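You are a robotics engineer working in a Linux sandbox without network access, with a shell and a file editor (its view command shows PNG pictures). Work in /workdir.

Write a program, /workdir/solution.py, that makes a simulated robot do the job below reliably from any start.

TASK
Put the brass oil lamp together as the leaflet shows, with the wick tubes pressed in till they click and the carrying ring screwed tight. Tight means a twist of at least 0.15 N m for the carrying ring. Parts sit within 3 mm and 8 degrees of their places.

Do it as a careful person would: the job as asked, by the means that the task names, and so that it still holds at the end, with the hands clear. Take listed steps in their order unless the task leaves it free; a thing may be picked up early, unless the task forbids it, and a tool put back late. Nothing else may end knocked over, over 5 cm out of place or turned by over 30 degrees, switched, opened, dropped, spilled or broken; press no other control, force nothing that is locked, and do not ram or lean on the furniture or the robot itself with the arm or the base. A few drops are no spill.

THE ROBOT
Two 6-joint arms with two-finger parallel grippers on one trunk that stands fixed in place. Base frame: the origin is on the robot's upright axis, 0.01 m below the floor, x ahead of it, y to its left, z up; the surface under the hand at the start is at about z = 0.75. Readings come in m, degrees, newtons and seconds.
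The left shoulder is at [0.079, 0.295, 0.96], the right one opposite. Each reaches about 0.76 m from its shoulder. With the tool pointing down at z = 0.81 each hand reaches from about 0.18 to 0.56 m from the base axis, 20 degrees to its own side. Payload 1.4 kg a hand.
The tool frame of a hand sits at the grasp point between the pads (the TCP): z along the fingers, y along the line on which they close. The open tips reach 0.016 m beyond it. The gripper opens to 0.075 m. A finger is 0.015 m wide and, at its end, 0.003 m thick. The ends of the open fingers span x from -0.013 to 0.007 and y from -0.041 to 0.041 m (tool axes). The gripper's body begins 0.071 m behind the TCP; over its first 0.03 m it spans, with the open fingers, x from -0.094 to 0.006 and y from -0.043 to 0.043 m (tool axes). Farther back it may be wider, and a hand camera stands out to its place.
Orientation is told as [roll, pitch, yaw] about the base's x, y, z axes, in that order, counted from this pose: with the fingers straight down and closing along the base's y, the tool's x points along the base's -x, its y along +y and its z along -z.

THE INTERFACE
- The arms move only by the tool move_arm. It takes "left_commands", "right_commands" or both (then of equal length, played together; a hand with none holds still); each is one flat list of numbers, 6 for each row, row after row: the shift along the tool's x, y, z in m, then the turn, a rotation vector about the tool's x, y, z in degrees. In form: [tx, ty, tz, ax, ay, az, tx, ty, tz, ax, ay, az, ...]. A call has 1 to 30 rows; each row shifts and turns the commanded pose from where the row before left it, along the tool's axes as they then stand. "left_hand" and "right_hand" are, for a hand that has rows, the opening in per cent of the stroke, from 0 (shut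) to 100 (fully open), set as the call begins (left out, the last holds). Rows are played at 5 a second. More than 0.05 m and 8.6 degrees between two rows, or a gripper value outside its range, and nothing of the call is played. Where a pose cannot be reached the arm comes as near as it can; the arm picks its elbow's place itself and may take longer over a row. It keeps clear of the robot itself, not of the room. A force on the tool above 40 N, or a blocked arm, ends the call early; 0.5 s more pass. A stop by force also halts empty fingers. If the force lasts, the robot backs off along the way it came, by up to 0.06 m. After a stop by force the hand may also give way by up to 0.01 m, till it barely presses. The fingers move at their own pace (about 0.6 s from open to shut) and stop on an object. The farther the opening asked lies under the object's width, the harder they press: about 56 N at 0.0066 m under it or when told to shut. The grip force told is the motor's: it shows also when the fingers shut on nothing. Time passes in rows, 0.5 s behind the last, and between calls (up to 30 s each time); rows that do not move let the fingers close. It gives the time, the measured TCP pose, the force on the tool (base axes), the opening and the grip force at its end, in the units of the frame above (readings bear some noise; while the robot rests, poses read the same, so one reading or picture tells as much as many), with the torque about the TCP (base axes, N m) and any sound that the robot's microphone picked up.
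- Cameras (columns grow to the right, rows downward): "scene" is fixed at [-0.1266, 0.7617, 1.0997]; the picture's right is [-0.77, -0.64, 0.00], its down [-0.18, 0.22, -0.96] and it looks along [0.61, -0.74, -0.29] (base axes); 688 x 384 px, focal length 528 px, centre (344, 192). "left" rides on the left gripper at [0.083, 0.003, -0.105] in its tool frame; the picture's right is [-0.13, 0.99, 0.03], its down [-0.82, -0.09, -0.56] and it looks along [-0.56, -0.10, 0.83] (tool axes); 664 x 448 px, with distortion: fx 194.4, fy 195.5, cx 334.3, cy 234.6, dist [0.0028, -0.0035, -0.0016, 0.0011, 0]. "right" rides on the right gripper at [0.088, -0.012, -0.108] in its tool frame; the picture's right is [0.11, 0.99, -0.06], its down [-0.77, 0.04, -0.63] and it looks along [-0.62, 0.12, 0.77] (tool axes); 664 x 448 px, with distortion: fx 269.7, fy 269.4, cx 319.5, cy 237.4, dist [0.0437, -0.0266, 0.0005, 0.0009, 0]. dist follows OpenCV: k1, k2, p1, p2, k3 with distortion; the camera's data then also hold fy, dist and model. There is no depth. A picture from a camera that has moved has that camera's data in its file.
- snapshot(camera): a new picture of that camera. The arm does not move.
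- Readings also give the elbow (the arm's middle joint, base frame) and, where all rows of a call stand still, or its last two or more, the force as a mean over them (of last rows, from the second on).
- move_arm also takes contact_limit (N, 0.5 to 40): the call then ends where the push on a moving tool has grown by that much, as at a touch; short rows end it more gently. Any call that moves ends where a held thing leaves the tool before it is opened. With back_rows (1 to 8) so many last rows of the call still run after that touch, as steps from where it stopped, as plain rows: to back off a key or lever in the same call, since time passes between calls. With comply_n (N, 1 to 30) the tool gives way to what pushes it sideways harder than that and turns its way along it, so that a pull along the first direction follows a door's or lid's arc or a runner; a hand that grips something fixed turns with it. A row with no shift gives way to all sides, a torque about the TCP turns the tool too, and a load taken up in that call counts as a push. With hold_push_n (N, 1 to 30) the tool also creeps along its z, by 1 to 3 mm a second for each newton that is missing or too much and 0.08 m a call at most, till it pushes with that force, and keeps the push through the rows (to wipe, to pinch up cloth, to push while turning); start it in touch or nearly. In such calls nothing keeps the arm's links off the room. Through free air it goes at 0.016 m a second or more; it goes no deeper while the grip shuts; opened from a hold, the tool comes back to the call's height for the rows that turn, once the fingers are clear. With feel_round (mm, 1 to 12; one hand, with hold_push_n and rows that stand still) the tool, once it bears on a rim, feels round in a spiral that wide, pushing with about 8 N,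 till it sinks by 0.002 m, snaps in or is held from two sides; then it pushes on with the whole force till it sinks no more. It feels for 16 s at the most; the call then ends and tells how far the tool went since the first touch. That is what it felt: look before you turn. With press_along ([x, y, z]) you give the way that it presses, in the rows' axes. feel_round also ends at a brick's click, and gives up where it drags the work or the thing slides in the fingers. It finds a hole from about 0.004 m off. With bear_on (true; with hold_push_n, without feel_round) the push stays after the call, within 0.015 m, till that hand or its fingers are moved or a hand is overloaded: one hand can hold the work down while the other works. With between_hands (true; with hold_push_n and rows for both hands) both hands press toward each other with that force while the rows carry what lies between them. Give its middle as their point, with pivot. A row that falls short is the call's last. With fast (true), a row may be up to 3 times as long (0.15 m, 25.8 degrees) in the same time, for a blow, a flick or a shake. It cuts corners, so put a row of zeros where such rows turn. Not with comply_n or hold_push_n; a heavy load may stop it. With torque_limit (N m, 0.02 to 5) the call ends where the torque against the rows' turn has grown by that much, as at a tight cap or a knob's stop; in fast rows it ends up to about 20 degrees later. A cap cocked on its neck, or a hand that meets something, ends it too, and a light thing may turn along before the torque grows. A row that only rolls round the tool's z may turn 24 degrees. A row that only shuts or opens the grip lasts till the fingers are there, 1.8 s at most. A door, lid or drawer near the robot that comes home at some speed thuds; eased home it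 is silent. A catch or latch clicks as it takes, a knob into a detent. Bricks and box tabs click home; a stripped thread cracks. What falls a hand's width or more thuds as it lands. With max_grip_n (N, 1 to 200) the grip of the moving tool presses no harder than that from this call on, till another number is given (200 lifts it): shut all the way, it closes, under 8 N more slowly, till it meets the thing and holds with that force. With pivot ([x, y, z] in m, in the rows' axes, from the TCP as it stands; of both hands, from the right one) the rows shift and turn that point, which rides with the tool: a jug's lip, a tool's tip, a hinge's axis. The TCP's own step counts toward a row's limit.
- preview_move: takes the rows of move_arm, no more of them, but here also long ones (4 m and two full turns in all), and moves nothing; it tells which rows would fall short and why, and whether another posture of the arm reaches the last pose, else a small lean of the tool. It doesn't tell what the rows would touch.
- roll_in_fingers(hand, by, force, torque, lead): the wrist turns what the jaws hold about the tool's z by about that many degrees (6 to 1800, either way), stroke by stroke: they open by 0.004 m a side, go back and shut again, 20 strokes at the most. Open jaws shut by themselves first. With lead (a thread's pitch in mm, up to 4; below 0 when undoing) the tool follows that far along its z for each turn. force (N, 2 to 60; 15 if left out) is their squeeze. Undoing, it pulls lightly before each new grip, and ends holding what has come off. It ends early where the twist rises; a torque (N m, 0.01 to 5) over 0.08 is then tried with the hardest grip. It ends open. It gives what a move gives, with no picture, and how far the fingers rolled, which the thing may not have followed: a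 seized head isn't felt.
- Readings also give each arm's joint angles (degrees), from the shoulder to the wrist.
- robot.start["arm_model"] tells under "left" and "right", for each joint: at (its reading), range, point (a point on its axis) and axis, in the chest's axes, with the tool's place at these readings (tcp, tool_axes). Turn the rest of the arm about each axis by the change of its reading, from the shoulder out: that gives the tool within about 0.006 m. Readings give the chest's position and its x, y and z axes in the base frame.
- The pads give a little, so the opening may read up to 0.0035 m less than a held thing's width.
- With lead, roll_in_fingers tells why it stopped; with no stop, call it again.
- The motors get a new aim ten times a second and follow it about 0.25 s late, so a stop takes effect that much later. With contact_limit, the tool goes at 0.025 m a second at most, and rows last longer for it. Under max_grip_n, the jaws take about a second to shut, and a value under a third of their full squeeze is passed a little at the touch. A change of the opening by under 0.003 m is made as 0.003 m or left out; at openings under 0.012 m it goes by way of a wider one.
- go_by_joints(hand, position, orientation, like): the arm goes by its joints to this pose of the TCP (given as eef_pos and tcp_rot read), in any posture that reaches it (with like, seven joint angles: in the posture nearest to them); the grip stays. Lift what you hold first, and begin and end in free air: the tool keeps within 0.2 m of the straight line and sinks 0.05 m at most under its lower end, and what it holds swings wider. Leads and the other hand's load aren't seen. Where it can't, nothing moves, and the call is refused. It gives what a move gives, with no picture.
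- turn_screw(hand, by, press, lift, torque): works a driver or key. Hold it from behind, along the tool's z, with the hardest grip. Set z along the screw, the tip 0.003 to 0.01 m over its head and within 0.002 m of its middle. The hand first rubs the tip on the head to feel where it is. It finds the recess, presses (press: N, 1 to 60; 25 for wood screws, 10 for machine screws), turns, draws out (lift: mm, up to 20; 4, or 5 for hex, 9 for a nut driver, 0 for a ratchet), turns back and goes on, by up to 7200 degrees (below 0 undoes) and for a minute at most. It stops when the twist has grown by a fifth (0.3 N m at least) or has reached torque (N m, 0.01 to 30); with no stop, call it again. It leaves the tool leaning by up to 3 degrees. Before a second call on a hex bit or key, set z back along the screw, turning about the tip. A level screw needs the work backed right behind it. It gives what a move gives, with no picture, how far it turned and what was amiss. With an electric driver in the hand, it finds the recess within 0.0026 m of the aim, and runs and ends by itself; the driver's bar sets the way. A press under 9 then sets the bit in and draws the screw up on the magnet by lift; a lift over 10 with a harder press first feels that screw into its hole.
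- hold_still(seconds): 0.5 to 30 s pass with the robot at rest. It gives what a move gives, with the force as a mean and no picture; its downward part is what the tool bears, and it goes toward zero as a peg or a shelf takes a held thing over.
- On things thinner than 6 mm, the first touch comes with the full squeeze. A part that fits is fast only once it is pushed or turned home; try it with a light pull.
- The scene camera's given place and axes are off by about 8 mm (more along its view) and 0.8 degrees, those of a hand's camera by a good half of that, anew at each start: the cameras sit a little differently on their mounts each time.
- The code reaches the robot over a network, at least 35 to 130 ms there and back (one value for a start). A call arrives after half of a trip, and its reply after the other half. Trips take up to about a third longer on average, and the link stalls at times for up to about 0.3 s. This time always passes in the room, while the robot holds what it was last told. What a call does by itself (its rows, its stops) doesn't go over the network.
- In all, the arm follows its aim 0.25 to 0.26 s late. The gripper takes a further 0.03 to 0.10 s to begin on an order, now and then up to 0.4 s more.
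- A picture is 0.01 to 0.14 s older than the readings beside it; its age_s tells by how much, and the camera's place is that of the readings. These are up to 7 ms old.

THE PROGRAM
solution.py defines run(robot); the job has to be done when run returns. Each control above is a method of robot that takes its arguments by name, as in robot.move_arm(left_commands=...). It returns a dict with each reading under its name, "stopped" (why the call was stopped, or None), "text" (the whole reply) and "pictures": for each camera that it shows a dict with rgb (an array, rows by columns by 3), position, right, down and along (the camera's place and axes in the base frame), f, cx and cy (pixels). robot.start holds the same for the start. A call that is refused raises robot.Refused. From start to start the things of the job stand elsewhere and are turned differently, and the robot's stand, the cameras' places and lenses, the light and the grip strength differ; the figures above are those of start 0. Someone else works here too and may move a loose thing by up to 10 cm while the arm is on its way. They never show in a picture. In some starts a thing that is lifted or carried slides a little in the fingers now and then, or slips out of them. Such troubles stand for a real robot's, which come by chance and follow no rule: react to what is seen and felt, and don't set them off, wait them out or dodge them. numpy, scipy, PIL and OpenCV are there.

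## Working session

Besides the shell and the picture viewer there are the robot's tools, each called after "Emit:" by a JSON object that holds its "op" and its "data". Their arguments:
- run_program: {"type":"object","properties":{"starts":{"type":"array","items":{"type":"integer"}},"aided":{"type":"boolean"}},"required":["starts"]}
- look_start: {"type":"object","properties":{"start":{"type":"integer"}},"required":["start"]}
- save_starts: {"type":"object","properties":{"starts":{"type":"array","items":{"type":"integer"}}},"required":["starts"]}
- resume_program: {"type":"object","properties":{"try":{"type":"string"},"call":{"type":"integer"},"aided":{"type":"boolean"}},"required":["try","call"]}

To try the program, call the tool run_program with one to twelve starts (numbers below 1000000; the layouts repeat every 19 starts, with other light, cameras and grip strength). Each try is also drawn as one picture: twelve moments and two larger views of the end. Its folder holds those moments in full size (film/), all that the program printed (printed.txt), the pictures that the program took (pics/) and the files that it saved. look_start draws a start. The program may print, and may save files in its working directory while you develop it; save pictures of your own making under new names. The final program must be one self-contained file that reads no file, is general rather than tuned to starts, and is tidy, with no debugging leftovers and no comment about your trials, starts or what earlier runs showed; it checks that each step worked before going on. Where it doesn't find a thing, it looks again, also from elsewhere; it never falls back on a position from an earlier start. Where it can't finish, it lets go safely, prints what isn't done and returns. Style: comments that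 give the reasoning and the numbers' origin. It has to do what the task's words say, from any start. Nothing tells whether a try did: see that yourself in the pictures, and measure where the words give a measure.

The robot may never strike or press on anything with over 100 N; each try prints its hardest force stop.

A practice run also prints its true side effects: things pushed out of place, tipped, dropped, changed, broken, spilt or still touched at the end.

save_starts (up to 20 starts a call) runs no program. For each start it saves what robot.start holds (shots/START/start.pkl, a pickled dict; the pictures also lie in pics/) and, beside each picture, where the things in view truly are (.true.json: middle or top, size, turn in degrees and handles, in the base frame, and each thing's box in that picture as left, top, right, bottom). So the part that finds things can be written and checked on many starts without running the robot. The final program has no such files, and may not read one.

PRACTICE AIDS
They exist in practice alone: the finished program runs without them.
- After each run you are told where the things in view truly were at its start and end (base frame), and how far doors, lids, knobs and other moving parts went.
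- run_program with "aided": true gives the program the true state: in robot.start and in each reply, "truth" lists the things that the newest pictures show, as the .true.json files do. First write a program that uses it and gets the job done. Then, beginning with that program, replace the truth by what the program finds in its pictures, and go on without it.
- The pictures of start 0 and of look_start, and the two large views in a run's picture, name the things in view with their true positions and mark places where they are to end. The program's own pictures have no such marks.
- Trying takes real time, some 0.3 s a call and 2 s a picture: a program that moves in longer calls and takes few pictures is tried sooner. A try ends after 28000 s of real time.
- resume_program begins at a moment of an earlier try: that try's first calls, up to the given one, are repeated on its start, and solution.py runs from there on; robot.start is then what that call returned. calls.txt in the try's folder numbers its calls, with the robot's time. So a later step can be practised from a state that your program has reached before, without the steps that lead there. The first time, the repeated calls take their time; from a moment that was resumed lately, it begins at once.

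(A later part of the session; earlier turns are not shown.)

```bash
cd /workdir && cat src/53_*.py src/55_*.py
```

```text
# ------------------------------------------------------------------- table

def learn_table_colours(views):
    """Each camera's colour of the table, which fills most of the space before the robot."""
    spots = grid(np.arange(0.36, 0.56, 0.01), np.arange(-0.45, 0.45, 0.01), [0.75])
    for arm in dict.fromkeys(view.arm for view in views):
        colours = []
        for view in (v for v in views if v.arm is arm):
            pixels = view.project(spots)
            pixels = pixels[view.inside(pixels) & (sample(np.uint8(view.own_hand(6)), pixels) == 0)]
            colours.append(sample(view.rgb, pixels))
        arm.table_colour = np.median(np.vstack(colours), 0)
    for view in views:
        view.classify()


class Table:
    """The table top, and how high anything other than the lamp's parts stands on it."""

    CELL = 0.005
    XS, YS = np.arange(0.1, 0.95, CELL), np.arange(-0.85, 0.85, CELL)   # as far as the arms reach
    TALL = 0.1

    def __init__(self, views):
        masks = {view: np.dstack([view.bare, np.uint8(~view.own_hand(6))]) for view in views}
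        self.spots = grid(self.XS, self.YS)
        # At the top's height the views agree best on where its edges are (things on it add 5 mm).
        heights = np.arange(0.71, 0.781, 0.005)
        votes = [self.votes(masks, np.c_[self.spots[::7], np.full(len(self.spots[::7]), z)]) for z in heights]
        self.z = heights[np.argmin([np.sum(bare * (seen - bare) / (seen + 1)) for bare, seen in votes])] - 0.005
        self.carve(masks)

    @staticmethod
    def votes(masks, points):
        """How many views show bare table at each point, and how many show the point at all."""
        bare, seen = np.zeros((2, len(points)))
        for view, mask in masks.items():
            pixels = view.project(points)
            inside = view.inside(pixels)
            value, free = sample(mask, pixels[inside]).T
            bare[inside] += free * value / 255
            seen[inside] += free
        return bare, seen

    def carve(self, masks):
        """A spot is taken up from the table to the height at which the table shows behind it."""
        heights, taken = np.zeros(len(self.spots)), np.arange(len(self.spots))
        for height in np.arange(0.002, self.TALL + 0.004, 0.004):
            bare, seen = self.votes(masks, np.c_[self.spots[taken], np.full(len(taken), self.z + height)])
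            taken = taken[bare < 0.6 + 0.1 * seen]
            heights[taken] = height + 0.002
        heights = heights.reshape(len(self.XS), -1)
        labels, _ = ndimage.label(ndimage.binary_opening(heights == 0, iterations=3))
        bare = np.argwhere(labels == np.argmax(np.bincount(labels[labels > 0])))
        corners = cv2.boxPoints(cv2.minAreaRect(np.float32(bare[:, ::-1])))
        top = cv2.fillConvexPoly(np.zeros(heights.shape, np.uint8), np.int32(corners.round()), 1)
        top = ndimage.binary_erosion(top, iterations=1)
        tall = ndimage.binary_opening(heights >= self.TALL, iterations=3) | ~top
        self.margin = ndimage.distance_transform_edt(~tall) * self.CELL
        # The only tall thing on the table is the leaflet, which leans back by 30 degrees.
        heights[tall] = np.minimum(0.28, 0.02 + 2 * ndimage.distance_transform_edt(tall) * self.CELL)[tall]
        # Beyond the far and side edges there may be walls; between table and robot there is air.
        near = np.vstack([corners, [(self.cell((0, y))[1], 0) for y in (-0.6, 0.6)]])
        room = cv2.fillConvexPoly(np.zeros(heights.shape, np.uint8), cv2.convexHull(np.int32(near)), 1)
        heights[~top] = np.where(ndimage.binary_dilation(room, iterations=2), 0, 0.2)[~top]
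        heights[top & ~tall & ~ndimage.binary_erosion(top, iterations=4)] = 0   # the edge's own blur
        # The table never shows behind the middle of something wide: that is a board, 22 mm high with its pegs.
        wide = ndimage.distance_transform_edt((heights > 0) & ~tall) * self.CELL > 0.035
        wide = ndimage.binary_dilation(wide, iterations=9)
        self.heights = np.where(tall, heights, np.minimum(heights, np.where(wide, 0.022, 0.05)))

    def leave_out(self, part):
        """Takes a known part off the map. A holder is no more than 22 mm high beside a part on it."""
        gap = cKDTree(part.surface[:, :2]).query(self.spots, distance_upper_bound=0.05)[0].reshape(self.heights.shape)
        gap[self.margin == 0] = np.inf
        if part.lowest > self.z + 0.005:
            self.heights[(gap < 0.05) & (self.heights > 0.022)] = 0.022
        self.heights[gap < 0.009] = 0

    @property
    def points(self):
        """Points on the tops and sides of what stands on the table."""
        heights, lowest = self.heights.ravel(), ndimage.minimum_filter(self.heights, 3).ravel()
        sides = [np.c_[self.spots, np.full(len(lowest), h)][(lowest < h) & (h < heights)]
                 for h in np.arange(0.005, 0.28, 0.006)]
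        return np.vstack(sides + [np.c_[self.spots, heights][heights > 0]]) + self.z * Z

    def specks(self):
        """The places of small things that stand by themselves."""
        labels, _ = ndimage.label(ndimage.binary_dilation(self.heights > 0))
        spots = [self.spots[(labels == label).ravel() & (self.heights > 0.005).ravel()] for label in range(1, labels.max() + 1)]
        return [np.r_[s.mean(0), self.z + 0.008] for s in spots if 3 <= len(s) <= 80 and self.margin[self.cell(s)].min() > 0.01]

    def cell(self, points):
        cells = np.round((np.asarray(points)[..., :2] - (self.XS[0], self.YS[0])) / self.CELL)
        return tuple(np.moveaxis(np.int32(np.clip(cells, 0, (len(self.XS) - 1, len(self.YS) - 1))), -1, 0))

    def holds(self, points):
        return self.margin[self.cell(points)] > 0
# ----------------------------------------------------------------- finding

# Large parts are looked for first, since a small part's shape would fit into their brass too.
PARTS = ["foot", "dish", "font", "arm", "shield", "shield", "baluster", "lid", "ring", "ball"] + ["cap", "tube"] * 4
SMALL = ["ball", "cap", "tube"]                # these can be told apart from near by only
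PERCHED = ("shield", "ring", "cap", "tube")   # these may be on a holder or in the dish
FOLD = {"font": 4, "arm": 2, "ring": 2, "shield": 2}   # the other parts are round
# The tilts from upright (degrees, about its x axis) at which a part can rest.
RESTS = {"foot": [0], "baluster": (0, 88, 102, 180), "ball": (0, 90), "tube": [90], "cap": (0, 90),
         "lid": (0, 135, 180), "dish": (0, 172), "font": (0, 180), "arm": (0, 85), "ring": (0, 95), "shield": (0, 94)}


def resting_poses(kind, scale, odd):
    """The ways in which a part can lie, about its middle; only the usual ones unless odd."""
    shape, poses = shape_of(kind, scale), []
    for tilt in RESTS[kind][:None if odd or kind == "cap" else 1]:
        fold = FOLD.get(kind, np.inf) if tilt % 180 == 0 else 1
        count = max(1, int(np.ceil(2 * np.pi * shape.radius / 0.007 / fold)))
        poses += list(spin(Z, compass(count) / fold) @ spin(X, rad(tilt)) @ pose(-shape.middle))
    return np.array(poses)


class Evidence:
    """For each small cell of a box, whether the views show brass there that no known thing
    accounts for (up to 1), or show that there is none (down to -1)."""

    CELL = 0.0025

    def __init__(self, views, low, high, allowed):
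        self.views, self.low = views, np.asarray(low)
        self.size = 4 * np.int32(np.ceil((high - self.low) / (4 * self.CELL)))
        self.brass = [np.dstack([v.colour[..., 3], np.uint8(~v.own_hand(2))]) for v in views]
        coarse = grid(*[np.arange(0, n, 4) for n in self.size])
        coarse = coarse[allowed(self.place(coarse + 1.5))]
        grown = [np.dstack([cv2.dilate(b[..., 0], np.ones((2 * int(0.007 * self.zoom(v)) + 1,) * 2)), b[..., 1]])
                 for v, b in zip(views, self.brass)]
        coarse = coarse[self.absence(self.place(coarse + 1.5), grown) < 0.3]
        batches = np.array_split(np.int32(coarse[:, None] + grid(*[range(4)] * 3)).reshape(-1, 3), 8)
        self.cells = np.vstack([cells[self.absence(self.place(cells), self.brass) < 0.6] for cells in batches])
        self.value = 1 - 2 * self.absence(self.place(self.cells), self.brass) / 0.6

    def place(self, cells):
        return self.low + (cells + 0.5) * self.CELL

    def zoom(self, view):
        nearest = np.clip(view.place, self.low, self.low + self.size * self.CELL)
        return view.focal[0] / max(0.12, norm(view.place - nearest))

    def absence(self, points, images):
        """The share of the views that show no brass at each point; nearer ones count more."""
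        self.pixels = [np.float32(view.project(points)) for view in self.views]
        weights, brass = np.zeros((2, len(self.views), len(points)), np.float32)
        for k, (view, image, pixels) in enumerate(zip(self.views, images, self.pixels)):
            brass[k], free = sample(image, pixels).T
            weights[k] = free * view.inside(pixels) / (0.02 + ((points - view.place) ** 2).sum(1))
        self.shares = weights / (weights.sum(0) + 1e-9) * brass / 255
        return np.where((weights > 0).sum(0) >= 2, 1 - self.shares.sum(0), 1)

    def explain(self, things):
        """Leaves out the brass that these things account for."""
        left = sum(share * (1 - sample(np.uint8(view.shadow([(t.shape, t.T) for t in things], 1)), pixels))
                   for view, pixels, share in zip(self.views, self.pixels, self.shares))
        self.fresh = np.minimum(self.value, 4 * left - 0.8)
        self.field = np.full(self.size, -1, np.float32)
        self.field[tuple(self.cells.T)] = self.fresh

    def candidates(self, kind, scale, odd, floor):
        """Poses in which a part is filled by it and not surrounded by it: pairs of merit and thing."""
        shape, found = shape_of(kind, scale), []
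        core, halo = Thing(kind, np.eye(4), scale).core, picked(shape.layer(6 * MM), 80)
        key = core[np.argmin(norm(core - core.mean(0), axis=1))]
        seeds = self.cells[self.fresh > -0.2]
        for T in resting_poses(kind, scale, odd):
            inner, outer = (np.int32(np.round((points - key) @ T[:3, :3].T / self.CELL)) for points in (core, halo))
            lowest = self.place(seeds)[:, 2] + ((shape.corners - key) @ T[2, :3]).min() - floor
            places = seeds[(lowest > -0.007) & (lowest < (0.03 if odd or kind in PERCHED else 0.007))]
            for step, kept in ((16, 4000), (4, 1000)):
                places = places[np.argsort(-self.cover(places[:, None] + inner[::step]))[:kept]]
            merit = self.cover(places[:, None] + inner) - 0.5 * self.cover(places[:, None] + outer)
            for _ in range(4 if len(places) else 0):
                best = places[np.argmax(merit)]
                found.append((merit.max(), Thing(kind, shifted(T, self.place(best) - apply(T, key)), scale)))
                merit[norm(places - best, axis=1) * self.CELL < shape.radius] = -9
        return found

    def densest(self, allowed):
        """Where most of the brass that is left lies together; None if there is hardly any."""
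        places = self.place(self.cells)
        mass = ndimage.uniform_filter(np.maximum(self.field + 0.6, 0), 5)[tuple(self.cells.T)] * allowed(places)
        log('   densest', round(float(mass.max(initial=0)), 2))
        return places[mass.argmax()] if mass.max(initial=0) > 0.2 else None

    def cover(self, cells):
        return self.field.ravel()[np.ravel_multi_index(np.moveaxis(cells, -1, 0), self.size, mode="clip")].mean(-1)


def best_views(views, point, count):
    """The views that show a point largest."""
    def zoom(view):
        free = all(np.isinf(solid.first_hit(apply(inv(T), view.place), apply(inv(T), [point])))
                   for solid, T in view.hands)
        return free * view.inside(view.project(point), 8) * view.focal[0] / norm(view.place - point)
    return sorted(views, key=zoom)[-count:]


def likeness(outlines):
    """How well outlines lie on edges of brass: about 0.8 if they are right, 0.1 by chance."""
    support = np.concatenate([outline.support for outline in outlines])
    return support.sum() / (len(support) + 5)


def distinctness(outlines):
    """The like for edges of any colour, as of steel, or of brass before brass."""
    contrast = np.concatenate([outline.contrast for outline in outlines])
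    return contrast.sum() / (len(contrast) + 5)


def brassiness(view, points):
    """How far a view shows brass (up to 1) or bare table (down to -1) at each set of points."""
    pixels = view.project(points)
    signs = (np.float32(view.colour[..., 3]) - view.bare) / 255 * ~view.own_hand(4)
    return np.mean(view.inside(pixels) * sample(signs, pixels), -1)


def whiteness(views, point):
    """How clearly (0 to 1) a point shows as a wick does: twice as bright as the table, and not yellow."""
    colours = np.array([sample(v.rgb, v.project([point]))[0] / v.arm.table_colour for v in views])
    _, g, b = np.log(colours + 0.05).T
    return np.mean(np.sort(np.clip(np.minimum(b - 0.15, 0.3 - g + b) / 0.2, 0, 1))[len(views) // 3:])


def best_fitting(guesses, views, others, play, start=0.003):
    """Fits each guess, and returns the best likeness with its thing."""
    scores = [likeness(fit(views, [([guess], play)], others, start)[0][0]) for guess in guesses]
    log('    guesses', guesses[0].middle.round(3), ' '.join('%s %.2f' % (g.kind[:1], s) + ('/%.1f' % whiteness(views, g.at(0, 0, 30.5)) if g.kind == 'tube' else '') for g, s in zip(guesses, scores)))
    scores = [score + (0.2 * whiteness(views, guess.at(0, 0, 30.5)) - 0.05 if guess.kind == "tube" else 0)
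              for score, guess in zip(scores, guesses)]
    return max(scores), guesses[np.argmax(scores)]


def distinct(guesses):
    """Leaves out the guesses that are turned almost like an earlier one."""
    kept = []
    for guess in guesses:
        if all(norm(guess.T[:3, :3] - other.T[:3, :3]) * guess.shape.radius > 0.014 for other in kept):
            kept.append(guess)
    return kept


def find_part(views, evidence, kinds, known, scale, floor, odd, least):
    """The best match for one of these kinds in the brass that is left; None if none is good."""
    evidence.explain(known)
    ranked = [pair for kind in kinds for pair in evidence.candidates(kind, scale, odd, floor)]
    guesses = [guess for _, guess in sorted(ranked, key=lambda pair: -pair[0])]
    best, found = least, None
    for _ in range(4):
        if guesses and best < least + 0.2:
            place, radius = guesses[0].middle, min(guesses[0].shape.radius, 0.03)
            here = [guess for guess in guesses if norm(guess.middle - place) < radius]
            guesses = [guess for guess in guesses if guess not in here]
            here = [guess for kind in kinds for guess in distinct([g for g in here if g.kind == kind])[:4]]
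            here += [Thing("tube", turned(g.T, np.pi * Z, g.at(0, 0, 14.5)), scale) for g in here if g.kind == "tube"][:1]
            play = freedom(0.003, 0.003, 0.01, 0.2, 0.03 * (kinds == ["foot"]))
            score, thing = best_fitting(here, best_views(views, place, 6), known, play, 0.005)
            if score > best and not any(norm(thing.middle - other.middle) < 0.011 for other in known):
                best, found = score, thing
    if found:
        found.score = best
    return found


def dish_floor(dish, points):
    """The height of the dish's inside under points in its frame."""
    return np.interp(norm(points[..., :2], axis=-1) / MM / dish.scale, *DISH_FLOOR) * MM * dish.scale


def blotches(view, dish):
    """What a view shows that a round, empty dish would not, in four layers: darkness against the
    dish to both sides, the two parts of the slope of edges, and where these can be told at all."""
    inside = view.shadow([(dish.shape, dish.T)], 1)
    free = ~(view.shadow([(Solid(dish.shape.lumps[1:]), dish.T)], 1) | view.own_hand(3))
    spots = apply(inv(dish.T), view.at_height(np.argwhere(inside)[:, ::-1], dish.at(0, 0, 14)[2]))
    rays = spots - apply(inv(dish.T), view.place)
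    for _ in range(8):
        floor = dish_floor(dish, unit(spots * (1, 1, 0)) * np.clip(norm(spots[:, :2], axis=1), 0.015, 0.045)[:, None])
        spots += 0.5 * rays * ((floor - spots[:, 2]) / rays[:, 2])[:, None]
    tones = cv2.GaussianBlur(np.float32(view.rgb), (0, 0), 0.8)
    turns = spin(Z, np.outer(np.linspace(-1, 1, 25), np.minimum(0.024 / norm(spots[:, :2], axis=1), 1.1)))
    around = sample(free * np.log(tones[..., 1] + 4), view.project((dish.T @ turns @ pose(spots))[..., :3, 3]))
    dark = view.colour[..., 3] / 255
    dark[inside] = np.clip((np.minimum(around[1:12], around[13:24]).max(0) - around[12] - 0.02) / 0.15, 0, 1)
    dark = cv2.morphologyEx(dark * free, cv2.MORPH_CLOSE, np.ones((5, 5)))   # over a cap's gleam
    slope = np.stack([cv2.Sobel(tones, -1, dx, 1 - dx, scale=1 / 8) for dx in (1, 0)], -1)
    slope = np.take_along_axis(slope, norm(slope, axis=3).argmax(2)[..., None, None], 2)[:, :, 0]
    layers = np.dstack([dark, slope / np.hypot(norm(slope, axis=2, keepdims=True), 3), free])
    return np.float32(layers * free[..., None])


def search_dish(views, dish, kind, others):
    """Tries every way for a part to rest in the dish; returns the best merit with its thing."""
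    shape, maps, found = shape_of(kind, dish.scale), [blotches(view, dish) for view in views], []
    spots = grid(*[np.arange(-48, 48.1, 1.5)] * 2, [0]) * MM
    spots = spots[np.abs(norm(spots, axis=1) - 0.031) < 0.017]
    for toward, tilt in [(0, 0), *grid(compass(8), [0.25]), *grid(compass(24), rad([57, 72, 87]))]:
        T = spin(Z, toward) @ spin(X, tilt) @ pose(-shape.middle)
        points = spots[:, None] + apply(T, thinned(shape.surface, 0.004))
        poses = dish.T @ shifted(T, spots + np.outer((dish_floor(dish, points) - points[..., 2]).max(1), Z))
        for other in others:
            poses = poses[norm(apply(poses, shape.middle) - other.middle, axis=1) > 0.021]
        core = apply(poses, picked(shape.layer(-1.5 * MM), 30))
        cover = sum(sample(layers, view.project(core)).mean(1) for view, layers in zip(views, maps))
        cover = cover[:, 0] / (cover[:, 3] + 0.5)
        poses, cover = poses[np.argsort(cover)[-150:]], np.sort(cover)[-150:]
        edge = 0
        for view, layers in zip(views, maps):
            eye = apply(inv(dish.T @ T), view.place)
            points, along, outward, rim = shape.edges(eye, 0.002)
            rim &= np.isinf(shape.first_hit(eye, points + 0.1 * MM * outward))
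            pixels = view.project(apply(poses, points[rim]))
            tangent = unit(view.project(apply(poses, points[rim] + MM * along[rim])) - pixels)
            slope = sample(layers, pixels)[..., 1:3]
            edge += (np.abs((slope[..., ::-1] * (1, -1) * tangent).sum(2)) - np.abs((slope * tangent).sum(2))).mean(1)
        merit = 0.3 * cover + edge / len(views)
        found.append((merit.max(), Thing(kind, poses[np.argmax(merit)], dish.scale)))
    return max(found, key=lambda pair: pair[0])
```

```bash
cd /workdir && cat src/60_*.py src/62_*.py src/65_*.py
```

```text
# ------------------------------------------------------------------- bench

# Postures (degrees) that turn every joint widely while the camera sweeps the table from high up.
SURVEY = rad([(-22, -21, 106, 81, 73, 3), (-26, 35, 51, 65, 64, -72), (-11, 33, 54, 78, 95, -74),
              (29, 38, 51, 84, 123, -62), (41, 30, 50, 78, 89, -57), (15, 19, 84, 76, 124, -80),
              (-8, -9, 122, 14, 113, -93), (27, 7, 97, 62, 133, -46), (59, -1, 116, 23, 136, -60),
              (65, -25, 110, 81, 123, 52), (33, 31, 57, 71, 72, 88), (48, 19, 74, 83, 124, 92),
              (9, -3, 110, 24, 62, 96), (-2, -8, 119, 45, 48, 79), (-34, 21, 76, 83, 55, 37)])
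SIGHT = unit([-0.36, 0, 0.93])   # in tool axes: the middle of what the fingers leave free of the picture


def strain(arm, q):
    """How much postures are to be avoided: near a joint's end, a straight or folded elbow, a leaning back."""
    q = np.nan_to_num(q)
    spare = np.stack([arm.leeway(q) - 0.2, q[..., 2] - rad(50), rad(135) - q[..., 2], q[..., 1] + rad(25)], -1)
    return (np.minimum(spare, 0) ** 2).sum(-1) / 0.2 ** 2


class Bench:
    """What is known of the table and the parts on it, and the looking that keeps it true."""

    def __init__(self, rig):
        self.rig, self.arms = rig, rig.arms
        self.parts, self.lamp, self.doubted = [], [], []
        self.table, self.scale = None, 0.98

    def survey(self):
        views = []
        for arm in self.arms:
            arm.glide(shifted(arm.tool, Z * max(0.005, 1.01 - arm.tool[2, 3])), rest=0)
            arm.follow(arm.sweep(arm.q, PARK))
        for arm in self.arms:
            for q in [*SURVEY, PARK]:
                arm.follow(arm.sweep(arm.q, q), rest=3)
                views.append(self.rig.look(arm))
        self.rig.landmarks = Landmarks(views, True)
        dump(views, 'survey')
        checkpoint(self, 'cal')
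        return views

    def level(self, views):
        """Tilts the frame so that the parts that rest on the table are equally high."""
        bases = np.array([[*part.middle[:2], part.lowest] for part in self.parts if part.kind not in ("shield", "ring")])
        centre, weight = np.median(bases, 0), np.ones(len(bases))
        A, heights = np.c_[(bases - centre)[:, :2], weight], bases[:, 2] - centre[2]
        for width in (4, 3, 2, 1, 1):
            plane = np.linalg.solve(A.T * weight @ A + np.diag([0.01, 0.01, 0]), A.T * weight @ heights)
            weight = 1 / (1 + ((A @ plane - heights) / (width * MM)) ** 2) ** 2
        log('level', deg(plane[:2]), ((A @ plane - heights) / MM).round(1))
        level = turned(np.eye(4), swing(unit(np.r_[-plane[:2], 1]), Z), centre)
        for arm in self.arms:
            arm.level = level @ arm.level
        for view in views:
            view.T = level @ view.T
        for part in self.parts:
            part.T = shifted(part.T, apply(level, part.T[:3, 3]) - part.T[:3, 3])
        self.rig.landmarks.points = apply(level, self.rig.landmarks.points)
        self.table.z = centre[2] + plane[2]

    def part(self, kind):
        for part in self.parts:
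            if part.kind == kind:
                return part
        raise Failed(f"no {kind} is to be found")

    def loose(self):
        return [part for part in self.parts if part not in self.lamp + [arm.held for arm in self.arms]]

    def space(self, arm, without=(), alone=False, extra=()):
        """An arm's room as it is; or without some parts, with the other arm parked, with extra things."""
        points = [self.table.points, STAND.surface + (0.015, 0, 0.012)]   # the robot keeps this far off its body
        points += [part.surface for part in (*self.parts, *extra) if part not in (arm.held, *without)]
        load = None if arm.held in (None, *without) else thinned(apply(arm.held.in_hand, arm.held.shape.surface), 0.008)
        return Space(arm, np.vstack(points), self.table.z, load, PARK if alone else self.rig.other(arm).q)

    def travel(self, arm, q, opening=None):
        space = self.space(arm)
        if np.isnan(q).any() or not any(space.travel(q, opening, scatter) for scatter in (0, 0.15, 0.3, 0.08, 0.5)):
            raise Failed(f"no free way for the {arm.name} arm")

    def park(self, arm):
        """Takes an arm out of the way. A held part waits just over where it was taken, with not far to fall."""
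        q = arm.joints_for(shifted(arm.held.home, 0.04 * Z) @ inv(arm.held.in_hand)) if arm.held else PARK
        if norm(arm.q - q) > 0.1:
            self.travel(arm, q)

    def viewpoints(self, arm, point, distance, views, hiders, slant):
        """Postures from which to look at a point: first those that add most to the other views
        and are no farther from straight above it than slant (degrees)."""
        toward, lean, roll, far = grid(compass(18), rad([-15, 0, 15, 30, 45, 60]), rad([-100, -50, 0, 50, 100]), (1, 1.2, 1.5)).T
        eye = arm.camera_mount()[:3, 3]
        T = hand_pose(point, toward, lean, roll) @ pose(-eye - np.outer(far * distance, SIGHT))
        T = T[arm.leeway(arm.inverse(T)) > -0.1]
        q, eyes = arm.joints_for(T, 3), apply(T, eye)

        def knowledge(places):
            rays = (places - point) / distance
            square = (rays ** 2).sum(-1)[..., None, None]
            return (np.eye(3) - rays[..., None] * rays[..., None, :] / square) / square
        known = sum((knowledge(view.place) for view in views), 0.03 * np.eye(3))
        cost = strain(arm, q) + 0.8 * norm((q - arm.q) * JOINT_COST, axis=1) - np.log(np.linalg.det(known + knowledge(eyes)))
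        cost += (np.maximum(0, deg(np.arccos(unit(eyes - point)[:, 2])) - slant) / 15) ** 2
        for view in views:
            cost += 2 * (unit(eyes - point) @ unit(view.place - point) > 0.9)
        for solid, U in hiders:
            cost += 3 * (solid.first_hit(apply(inv(U), point), apply(inv(U), eyes), 2 * MM) < 1)
        order = np.argsort(cost)
        return q[order[arm.leeway(q[order]) > 0.05]]

    def face(self, arm, point, distance, views, hiders, slant):
        """Brings a camera to the best viewpoint that it can get to; tells whether there was one."""
        space = self.space(arm)
        for batch in np.array_split(self.viewpoints(arm, point, distance, views, hiders, slant), 12):
            free = batch[space.clearance(batch, STROKE) > 0.018] if len(batch) else []
            with contextlib.suppress(Failed):
                if any(space.travel(q, STROKE) for q in free[:3]):
                    return True
        return False

    def look(self, arm):
        """Takes a picture, and notes the parts in whose place it shows bare table."""
        view = self.rig.look(arm)
        bare = view.bare * ~view.own_hand(4)
        for part in self.loose() + self.lamp[:1]:
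            pixels = view.project(part.core)
            share = np.mean(view.inside(pixels) * sample(bare, pixels)) / 255
            if part.kind == "foot" and share > 0.1:
                self.trace(part, [view, self.rig.look(self.rig.other(arm))])
            elif share > 0.8 and norm(view.place - part.middle) < 0.45:
                log('doubted', part.kind, part.middle)
                self.doubted.append(part)
        return view

    def trace(self, foot, views):
        """Follows a foot that has been moved, at once, since its rod is in the arms' way."""
        shifts = grid(*[np.arange(-0.132, 0.133, 0.004)] * 2, [0])
        merit = sum(brassiness(view, foot.core + shifts[:, None]) for view in views) - 0.5 * norm(shifts, axis=1)
        shift = shifts[np.argmax(merit)]
        log('trace', shift, merit.max())
        if norm(shift) > 0.01:
            for part in self.lamp or [foot]:
                part.T = shifted(part.T, shift)
            self.doubted.append(foot)

    def close_ups(self, point, distance, count, subject=None, slant=48):
        """Views of a point from several sides, by the nearer of the empty hands."""
        arm, views = min(self.arms, key=lambda arm: (bool(arm.held), norm(arm.root - point))), []
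        hiders = [(part.body, part.T) for part in self.parts if part is not subject] + [(STAND, np.eye(4))]
        hiders = [(solid, T) for solid, T in hiders if solid.depth(apply(inv(T), point)) < -3 * MM]
        self.park(self.rig.other(arm))
        for _ in range(count):
            if self.face(arm, point, distance, views, hiders, slant):
                views.append(self.look(arm))
        if len(views) < 2:
            raise Failed("no room to look from")
        return views
# ------------------------------------------------------------------- stock

class Stock(Bench):
    """Finds the parts, and finds them again when they are no longer where they were."""

    trail = np.array([0.4, 0.0])   # where the search for what is missing begins

    def missing(self):
        return list((Counter(PARTS) - Counter(part.kind for part in self.parts)).elements())

    def add(self, thing):
        if thing:
            log('found', thing.kind, thing.middle.round(3), round(thing.score, 2), 'z', round((thing.lowest - self.table.z) / MM, 1))
            self.parts.append(thing)
            self.table.leave_out(thing)
        return thing

    def lose(self, thing):
        self.parts.remove(thing)
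        self.trail = thing.middle

    def evidence(self, views, centre, reach, height):
        centre = np.r_[centre[:2], self.table.z]
        return Evidence(views, centre - (*reach, 0.008), centre + (*reach, height), self.table.holds)

    def take_stock(self, views):
        learn_table_colours(views)
        self.table = Table(views)
        evidence = self.evidence(views, (0.525, 0), (0.425, 0.85), 0.09)
        self.find_large(views, evidence, False)
        self.level(views)
        barren = []
        self.find_small(evidence, barren, False, self.table.specks())
        self.level([])
        self.look_into_dish(0.35)
        self.trail = barren[0].middle if barren else self.trail

    def find_large(self, views, evidence, odd):
        for kind in self.missing():
            if kind not in SMALL:
                thing = self.add(find_part(views, evidence, [kind], self.parts, self.scale, self.table.z, odd, 0.3 if odd else 0.2))
                if thing and kind == "foot":   # all parts share one size, which the largest tells best
                    fit(best_views(views, thing.middle, 14), [([thing], freedom(0.003, 0.003, 0.01, 0, 0.03))])
                    self.scale = thing.scale

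    def find_small(self, evidence, barren, odd, specks=()):
        """Looks closely wherever brass is left over, then at any other speck on the table.
        Places that turn out empty are added to barren."""
        def allowed(places):   # on the table or a holder, and not the leaflet's print
            height, cell = places[..., 2] - self.table.z, self.table.cell(places)
            return (-0.003 < height) & (height < np.minimum(0.02 + self.table.heights[cell], self.table.margin[cell]))

        while set(self.missing()) & set(SMALL) and len(barren) < 30:
            evidence.explain(self.parts + barren)
            places = [p for p in specks if all(norm(p - t.middle) > t.shape.radius for t in self.parts + barren)]
            place = next((p for p in (evidence.densest(allowed), *places) if p is not None), None)
            if place is None:
                return
            views = self.close_ups(place, 0.18, 3)
            near = self.evidence(views, place, (0.035, 0.035), 0.06)
            thing = find_part(views, near, SMALL, self.parts, self.scale, self.table.z, odd, 0.33)
            if not (thing and allowed(thing.middle) and self.add(thing)):
                barren.append(Thing("ball", pose(place - 0.014 * Z), 1.3))

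    def look_into_dish(self, least):
        if "cap" in self.missing() and "dish" not in self.missing():
            dish = self.part("dish")
            views = self.close_ups(dish.middle, 0.21, 6, dish, 30)
            fit(views, [([dish], freedom(0.003, 0.002, 0.005))], self.parts)
            while "cap" in self.missing():
                merit, cap = search_dish(views, dish, "cap", [part for part in self.parts if part.kind in SMALL])
                cap.score = merit
                if not self.add(cap if merit > least else None):
                    return

    def hunt(self):
        """Looks for what is missing: round the place where it last was, then all over the table."""
        barren, places = [], grid((0.3, 0.55), np.linspace(-0.48, 0.48, 5))
        for place in [self.trail[:2], *places[np.argsort(norm(places - self.trail[:2], axis=1))]]:
            if not self.missing():
                return
            log('hunt', self.missing(), place)
            views = self.close_ups(np.r_[place, self.table.z], 0.28, 5)
            evidence = self.evidence(views, place, (0.2, 0.2), 0.09)
            self.find_large(views, evidence, True)
            self.find_small(evidence, barren, True)
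        self.look_into_dish(0.3)
# ------------------------------------------------------------------- grips

ROUND, FLAT, ENDS = np.array([(1, 1, 0), (0, 1, 0), (0, 0, 1)])   # the axes of a part along which fingers can close

# A place to hold a part by: its middle and width (mm), the kind of faces, how far beyond the TCP it
# is to lie (mm), the best lean of the fingers from the part's axis, the squeeze (N), a cost, and
# how far toward the fingers' slanted edge it is to lie (mm).
Hold = namedtuple("Hold", "spot width faces depth lean squeeze cost aside", defaults=[0, 0])
HOLDS = {
    "foot": [Hold((0, 0, 105), 7.7, ROUND, 0, 66, 56)],
    "baluster": [Hold((0, 0, 43), 27, ROUND, 8, 60, 30), Hold((0, 0, 43), 26, ROUND, 13, 60, 30, 3),
                 Hold((0, 0, 19), 34, ROUND, 10, 60, 30, 2)],
    "dish": [Hold((0, 0, 15), 20.8, ROUND, 11, 48, 30), Hold((0, 0, 17), 20.8, ROUND, 13, 48, 30, 3)],
    "ball": [Hold((0, 0, 11), 27.8, ROUND, 10, 44, 25), Hold((0, 0, 14), 27.8, ROUND, 14, 44, 25, 3)],
    "font": [Hold((0, 0, 22), 56, ROUND, 8, 35, 40)],
    "tube": [Hold((0, 0, 15.5), 15.5, ROUND, 12, 76, 30), Hold((0, 0, 16), 32, ENDS, 12, 90, 15, 6)],
    "cap": [Hold((0, 0, 9), 15, ROUND, 12, 25, 15), Hold((0, 0, 11), 15, ROUND, 14, 25, 15, 3)],
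    "lid": [Hold((0, 0, 17), 17.6, ROUND, 11, 30, 25), Hold((0, 0, 19), 17.6, ROUND, 13, 30, 25, 3)],
    "arm": [Hold((0, 0, 35), 19.6, ROUND, 9, 30, 40), Hold((0, 0, 40), 19.6, ROUND, 14, 20, 40, 2.5),
            Hold((ARM_END, 0, 10), 14, FLAT, 11, 45, 56, 8), Hold((-ARM_END, 0, 10), 14, FLAT, 11, 45, 56, 8)],
    "ring": [Hold((0, 0, 35), 6.4, FLAT, 4, 20, 25, 0, 6)],
    "shield": [Hold((0, 0, 50), 2.2, FLAT, 2, 25, 25, 0, 4)],
}

# Where a part is to go: its possible poses with their costs, and how far above them it is when it
# begins to go in. mouth is the height on the part of what goes in first, rod that of the rod's top.
# arm, if given, is the only one that will do.
Site = namedtuple("Site", "goals costs rise mouth rod arm", defaults=[0.0, 0.0, None])
# One way to do it: the tool's pose in the part's frame, and the number of the goal.
Grip = namedtuple("Grip", "arm hold tool goal cost")

LET_GO = 0.011   # how much the fingers open to let a part go


def opening_for(hold):
    return min(STROKE, (hold.width + 16) * MM)


def grips_on(thing, hold):
    """Poses of the tool in a part's frame, and what speaks against each."""
    along = azimuth(thing.T[:3, 0 if abs(thing.T[2, 2]) > 0.9 else 2])
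    toward, lean, roll = grid(along + compass(24), rad(np.arange(-32, 81, 4)), rad([0, -30, 30, -90, 90])).T
    tools = inv(thing.T) @ hand_pose(thing.at(*hold.spot), toward, lean, roll) @ pose(MM * (X * hold.aside - Z * hold.depth))
    askew = np.arccos(np.clip(norm(tools[:, :3, 1] * hold.faces, axis=1), 0, 1))
    lean = np.arctan2(-tools[:, 2, 0], -tools[:, 2, 2])
    costs = hold.cost + askew / 0.08 + np.minimum(3, ((lean - rad(hold.lean)) / 0.35) ** 2)
    return tools[askew < 0.55], costs[askew < 0.55]


def squeezed(thing, hold, tool):
    """A part's pose in the hand, once the fingers have centred it and turned its faces to theirs."""
    T = inv(tool)
    spot = apply(T, np.multiply(hold.spot, MM * thing.scale))
    return shifted(turned(T, swing(T[:3, :3] @ unit(tool[:3, 1] * hold.faces), Y), spot), -spot[1] * Y)


def comfort(space, tools, costs, opening, before, after, count):
    """Adds to costs that of bringing the tool to each pose from the like one in before, and on toward
    that in after; inf where it cannot be. Only so many of the most promising are looked at."""
    arm, total = space.arm, np.full(len(tools), np.inf)
    T = np.stack([tools, (3 * tools + before) / 4, before, after], 1)
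    q = arm.inverse(T[:, :3]) - arm.errors[0]
    aloft = apply(tools, np.vstack([PALM.lumps[0], CAMERA.lumps[1]]))[..., 2].min(1) > space.floor
    rough = np.where(aloft & (arm.leeway(q).min(1) > -0.15), costs + strain(arm, q).max(1), np.inf)
    order = np.argsort(rough)[:min(count, np.isfinite(rough).sum())]
    for some in np.array_split(order, len(order) // 30 + 1):
        q = arm.joints_for(T[some], 3)
        within = arm.leeway(q[:, :3]).min(1) > 0.03
        some, q = some[within], np.where(np.isnan(q), q[:, :1], q)[within]
        gaps = space.clearance(q, opening, 0.008)
        tight = ((0.008 - gaps) / 0.018).sum(1) + np.where(gaps.min(1) < 0.5 * MM, np.inf, 0)
        total[some] = costs[some] + tight + strain(arm, q[:, :3]).max(1) + 0.5 * np.cos(q[:, 0, 4]) ** 2
    return total


def picking(space, thing, hold, tools, costs):
    tools = thing.T @ tools
    return comfort(space, tools, costs, opening_for(hold), tools @ pose(-0.04 * Z), shifted(tools, 0.04 * Z), 400)


def headroom(in_hand):
    """How far the rod can come through a held part before it nears the palm."""
    return PALM.first_hit(in_hand[:3, 3], apply(in_hand, [Z]), 0.007)[0]


def placing(space, site, width, in_hand):
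    """The cost of bringing a held part to each goal of a site."""
    drop = max(0, site.rod - headroom(in_hand))
    tools = site.goals @ inv(in_hand)
    costs = site.costs + (drop / 0.02) ** 2 + np.zeros(len(tools))
    if site.rise:   # the hand's own camera should see the part go in
        eyes, mouths = apply(tools, space.arm.mount[:3, 3]), apply(site.goals, Z * site.mouth)
        sight = mouths + Z * site.rise + np.linspace(0.15, 0.9, 15)[:, None, None] * (eyes - mouths)
        costs += 2.5 * (space.distance(sight, 0.01).min(0) < 0.006)
    above, tools = shifted(tools, Z * (site.rise + 0.022)), shifted(tools, Z * drop)
    return comfort(space, tools, costs, width + LET_GO, above, tools @ pose(-0.04 * Z), 80)


def best_grip(thing, site, here, there):
    """The cheapest grip for one arm, given its room at the part's place and at the site; or None."""
    best = Grip(None, None, None, None, np.inf)
    for hold in HOLDS[thing.kind]:
        if hold.cost < best.cost and (hold.cost < 5 or site.rise == 0):   # makeshift holds are for the table only
            tools, costs = grips_on(thing, hold)
            if thing.kind == "ring" and site.rise:   # at this lean the wrist stands over it, and can turn it
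                costs[np.abs(tools[:, 2, 0] + np.sin(rad(hold.lean))) > 0.1] = np.inf
            costs = picking(here, thing, hold, tools, costs)
            tried = set()
            for k in itertools.takewhile(lambda k: costs[k] < best.cost and len(tried) < 80, np.argsort(costs)):
                in_hand = squeezed(thing, hold, tools[k])
                way = tuple(np.round(in_hand[:3, [0, 2] if thing.kind in FOLD else 2].ravel() * 16))
                if way not in tried:
                    tried.add(way)
                    total = costs[k] + placing(there, site, hold.width * MM, in_hand)
                    if total.min() < best.cost:
                        best = Grip(here.arm, hold, tools[k], np.argmin(total), total.min())
    return best if best.arm else None
```

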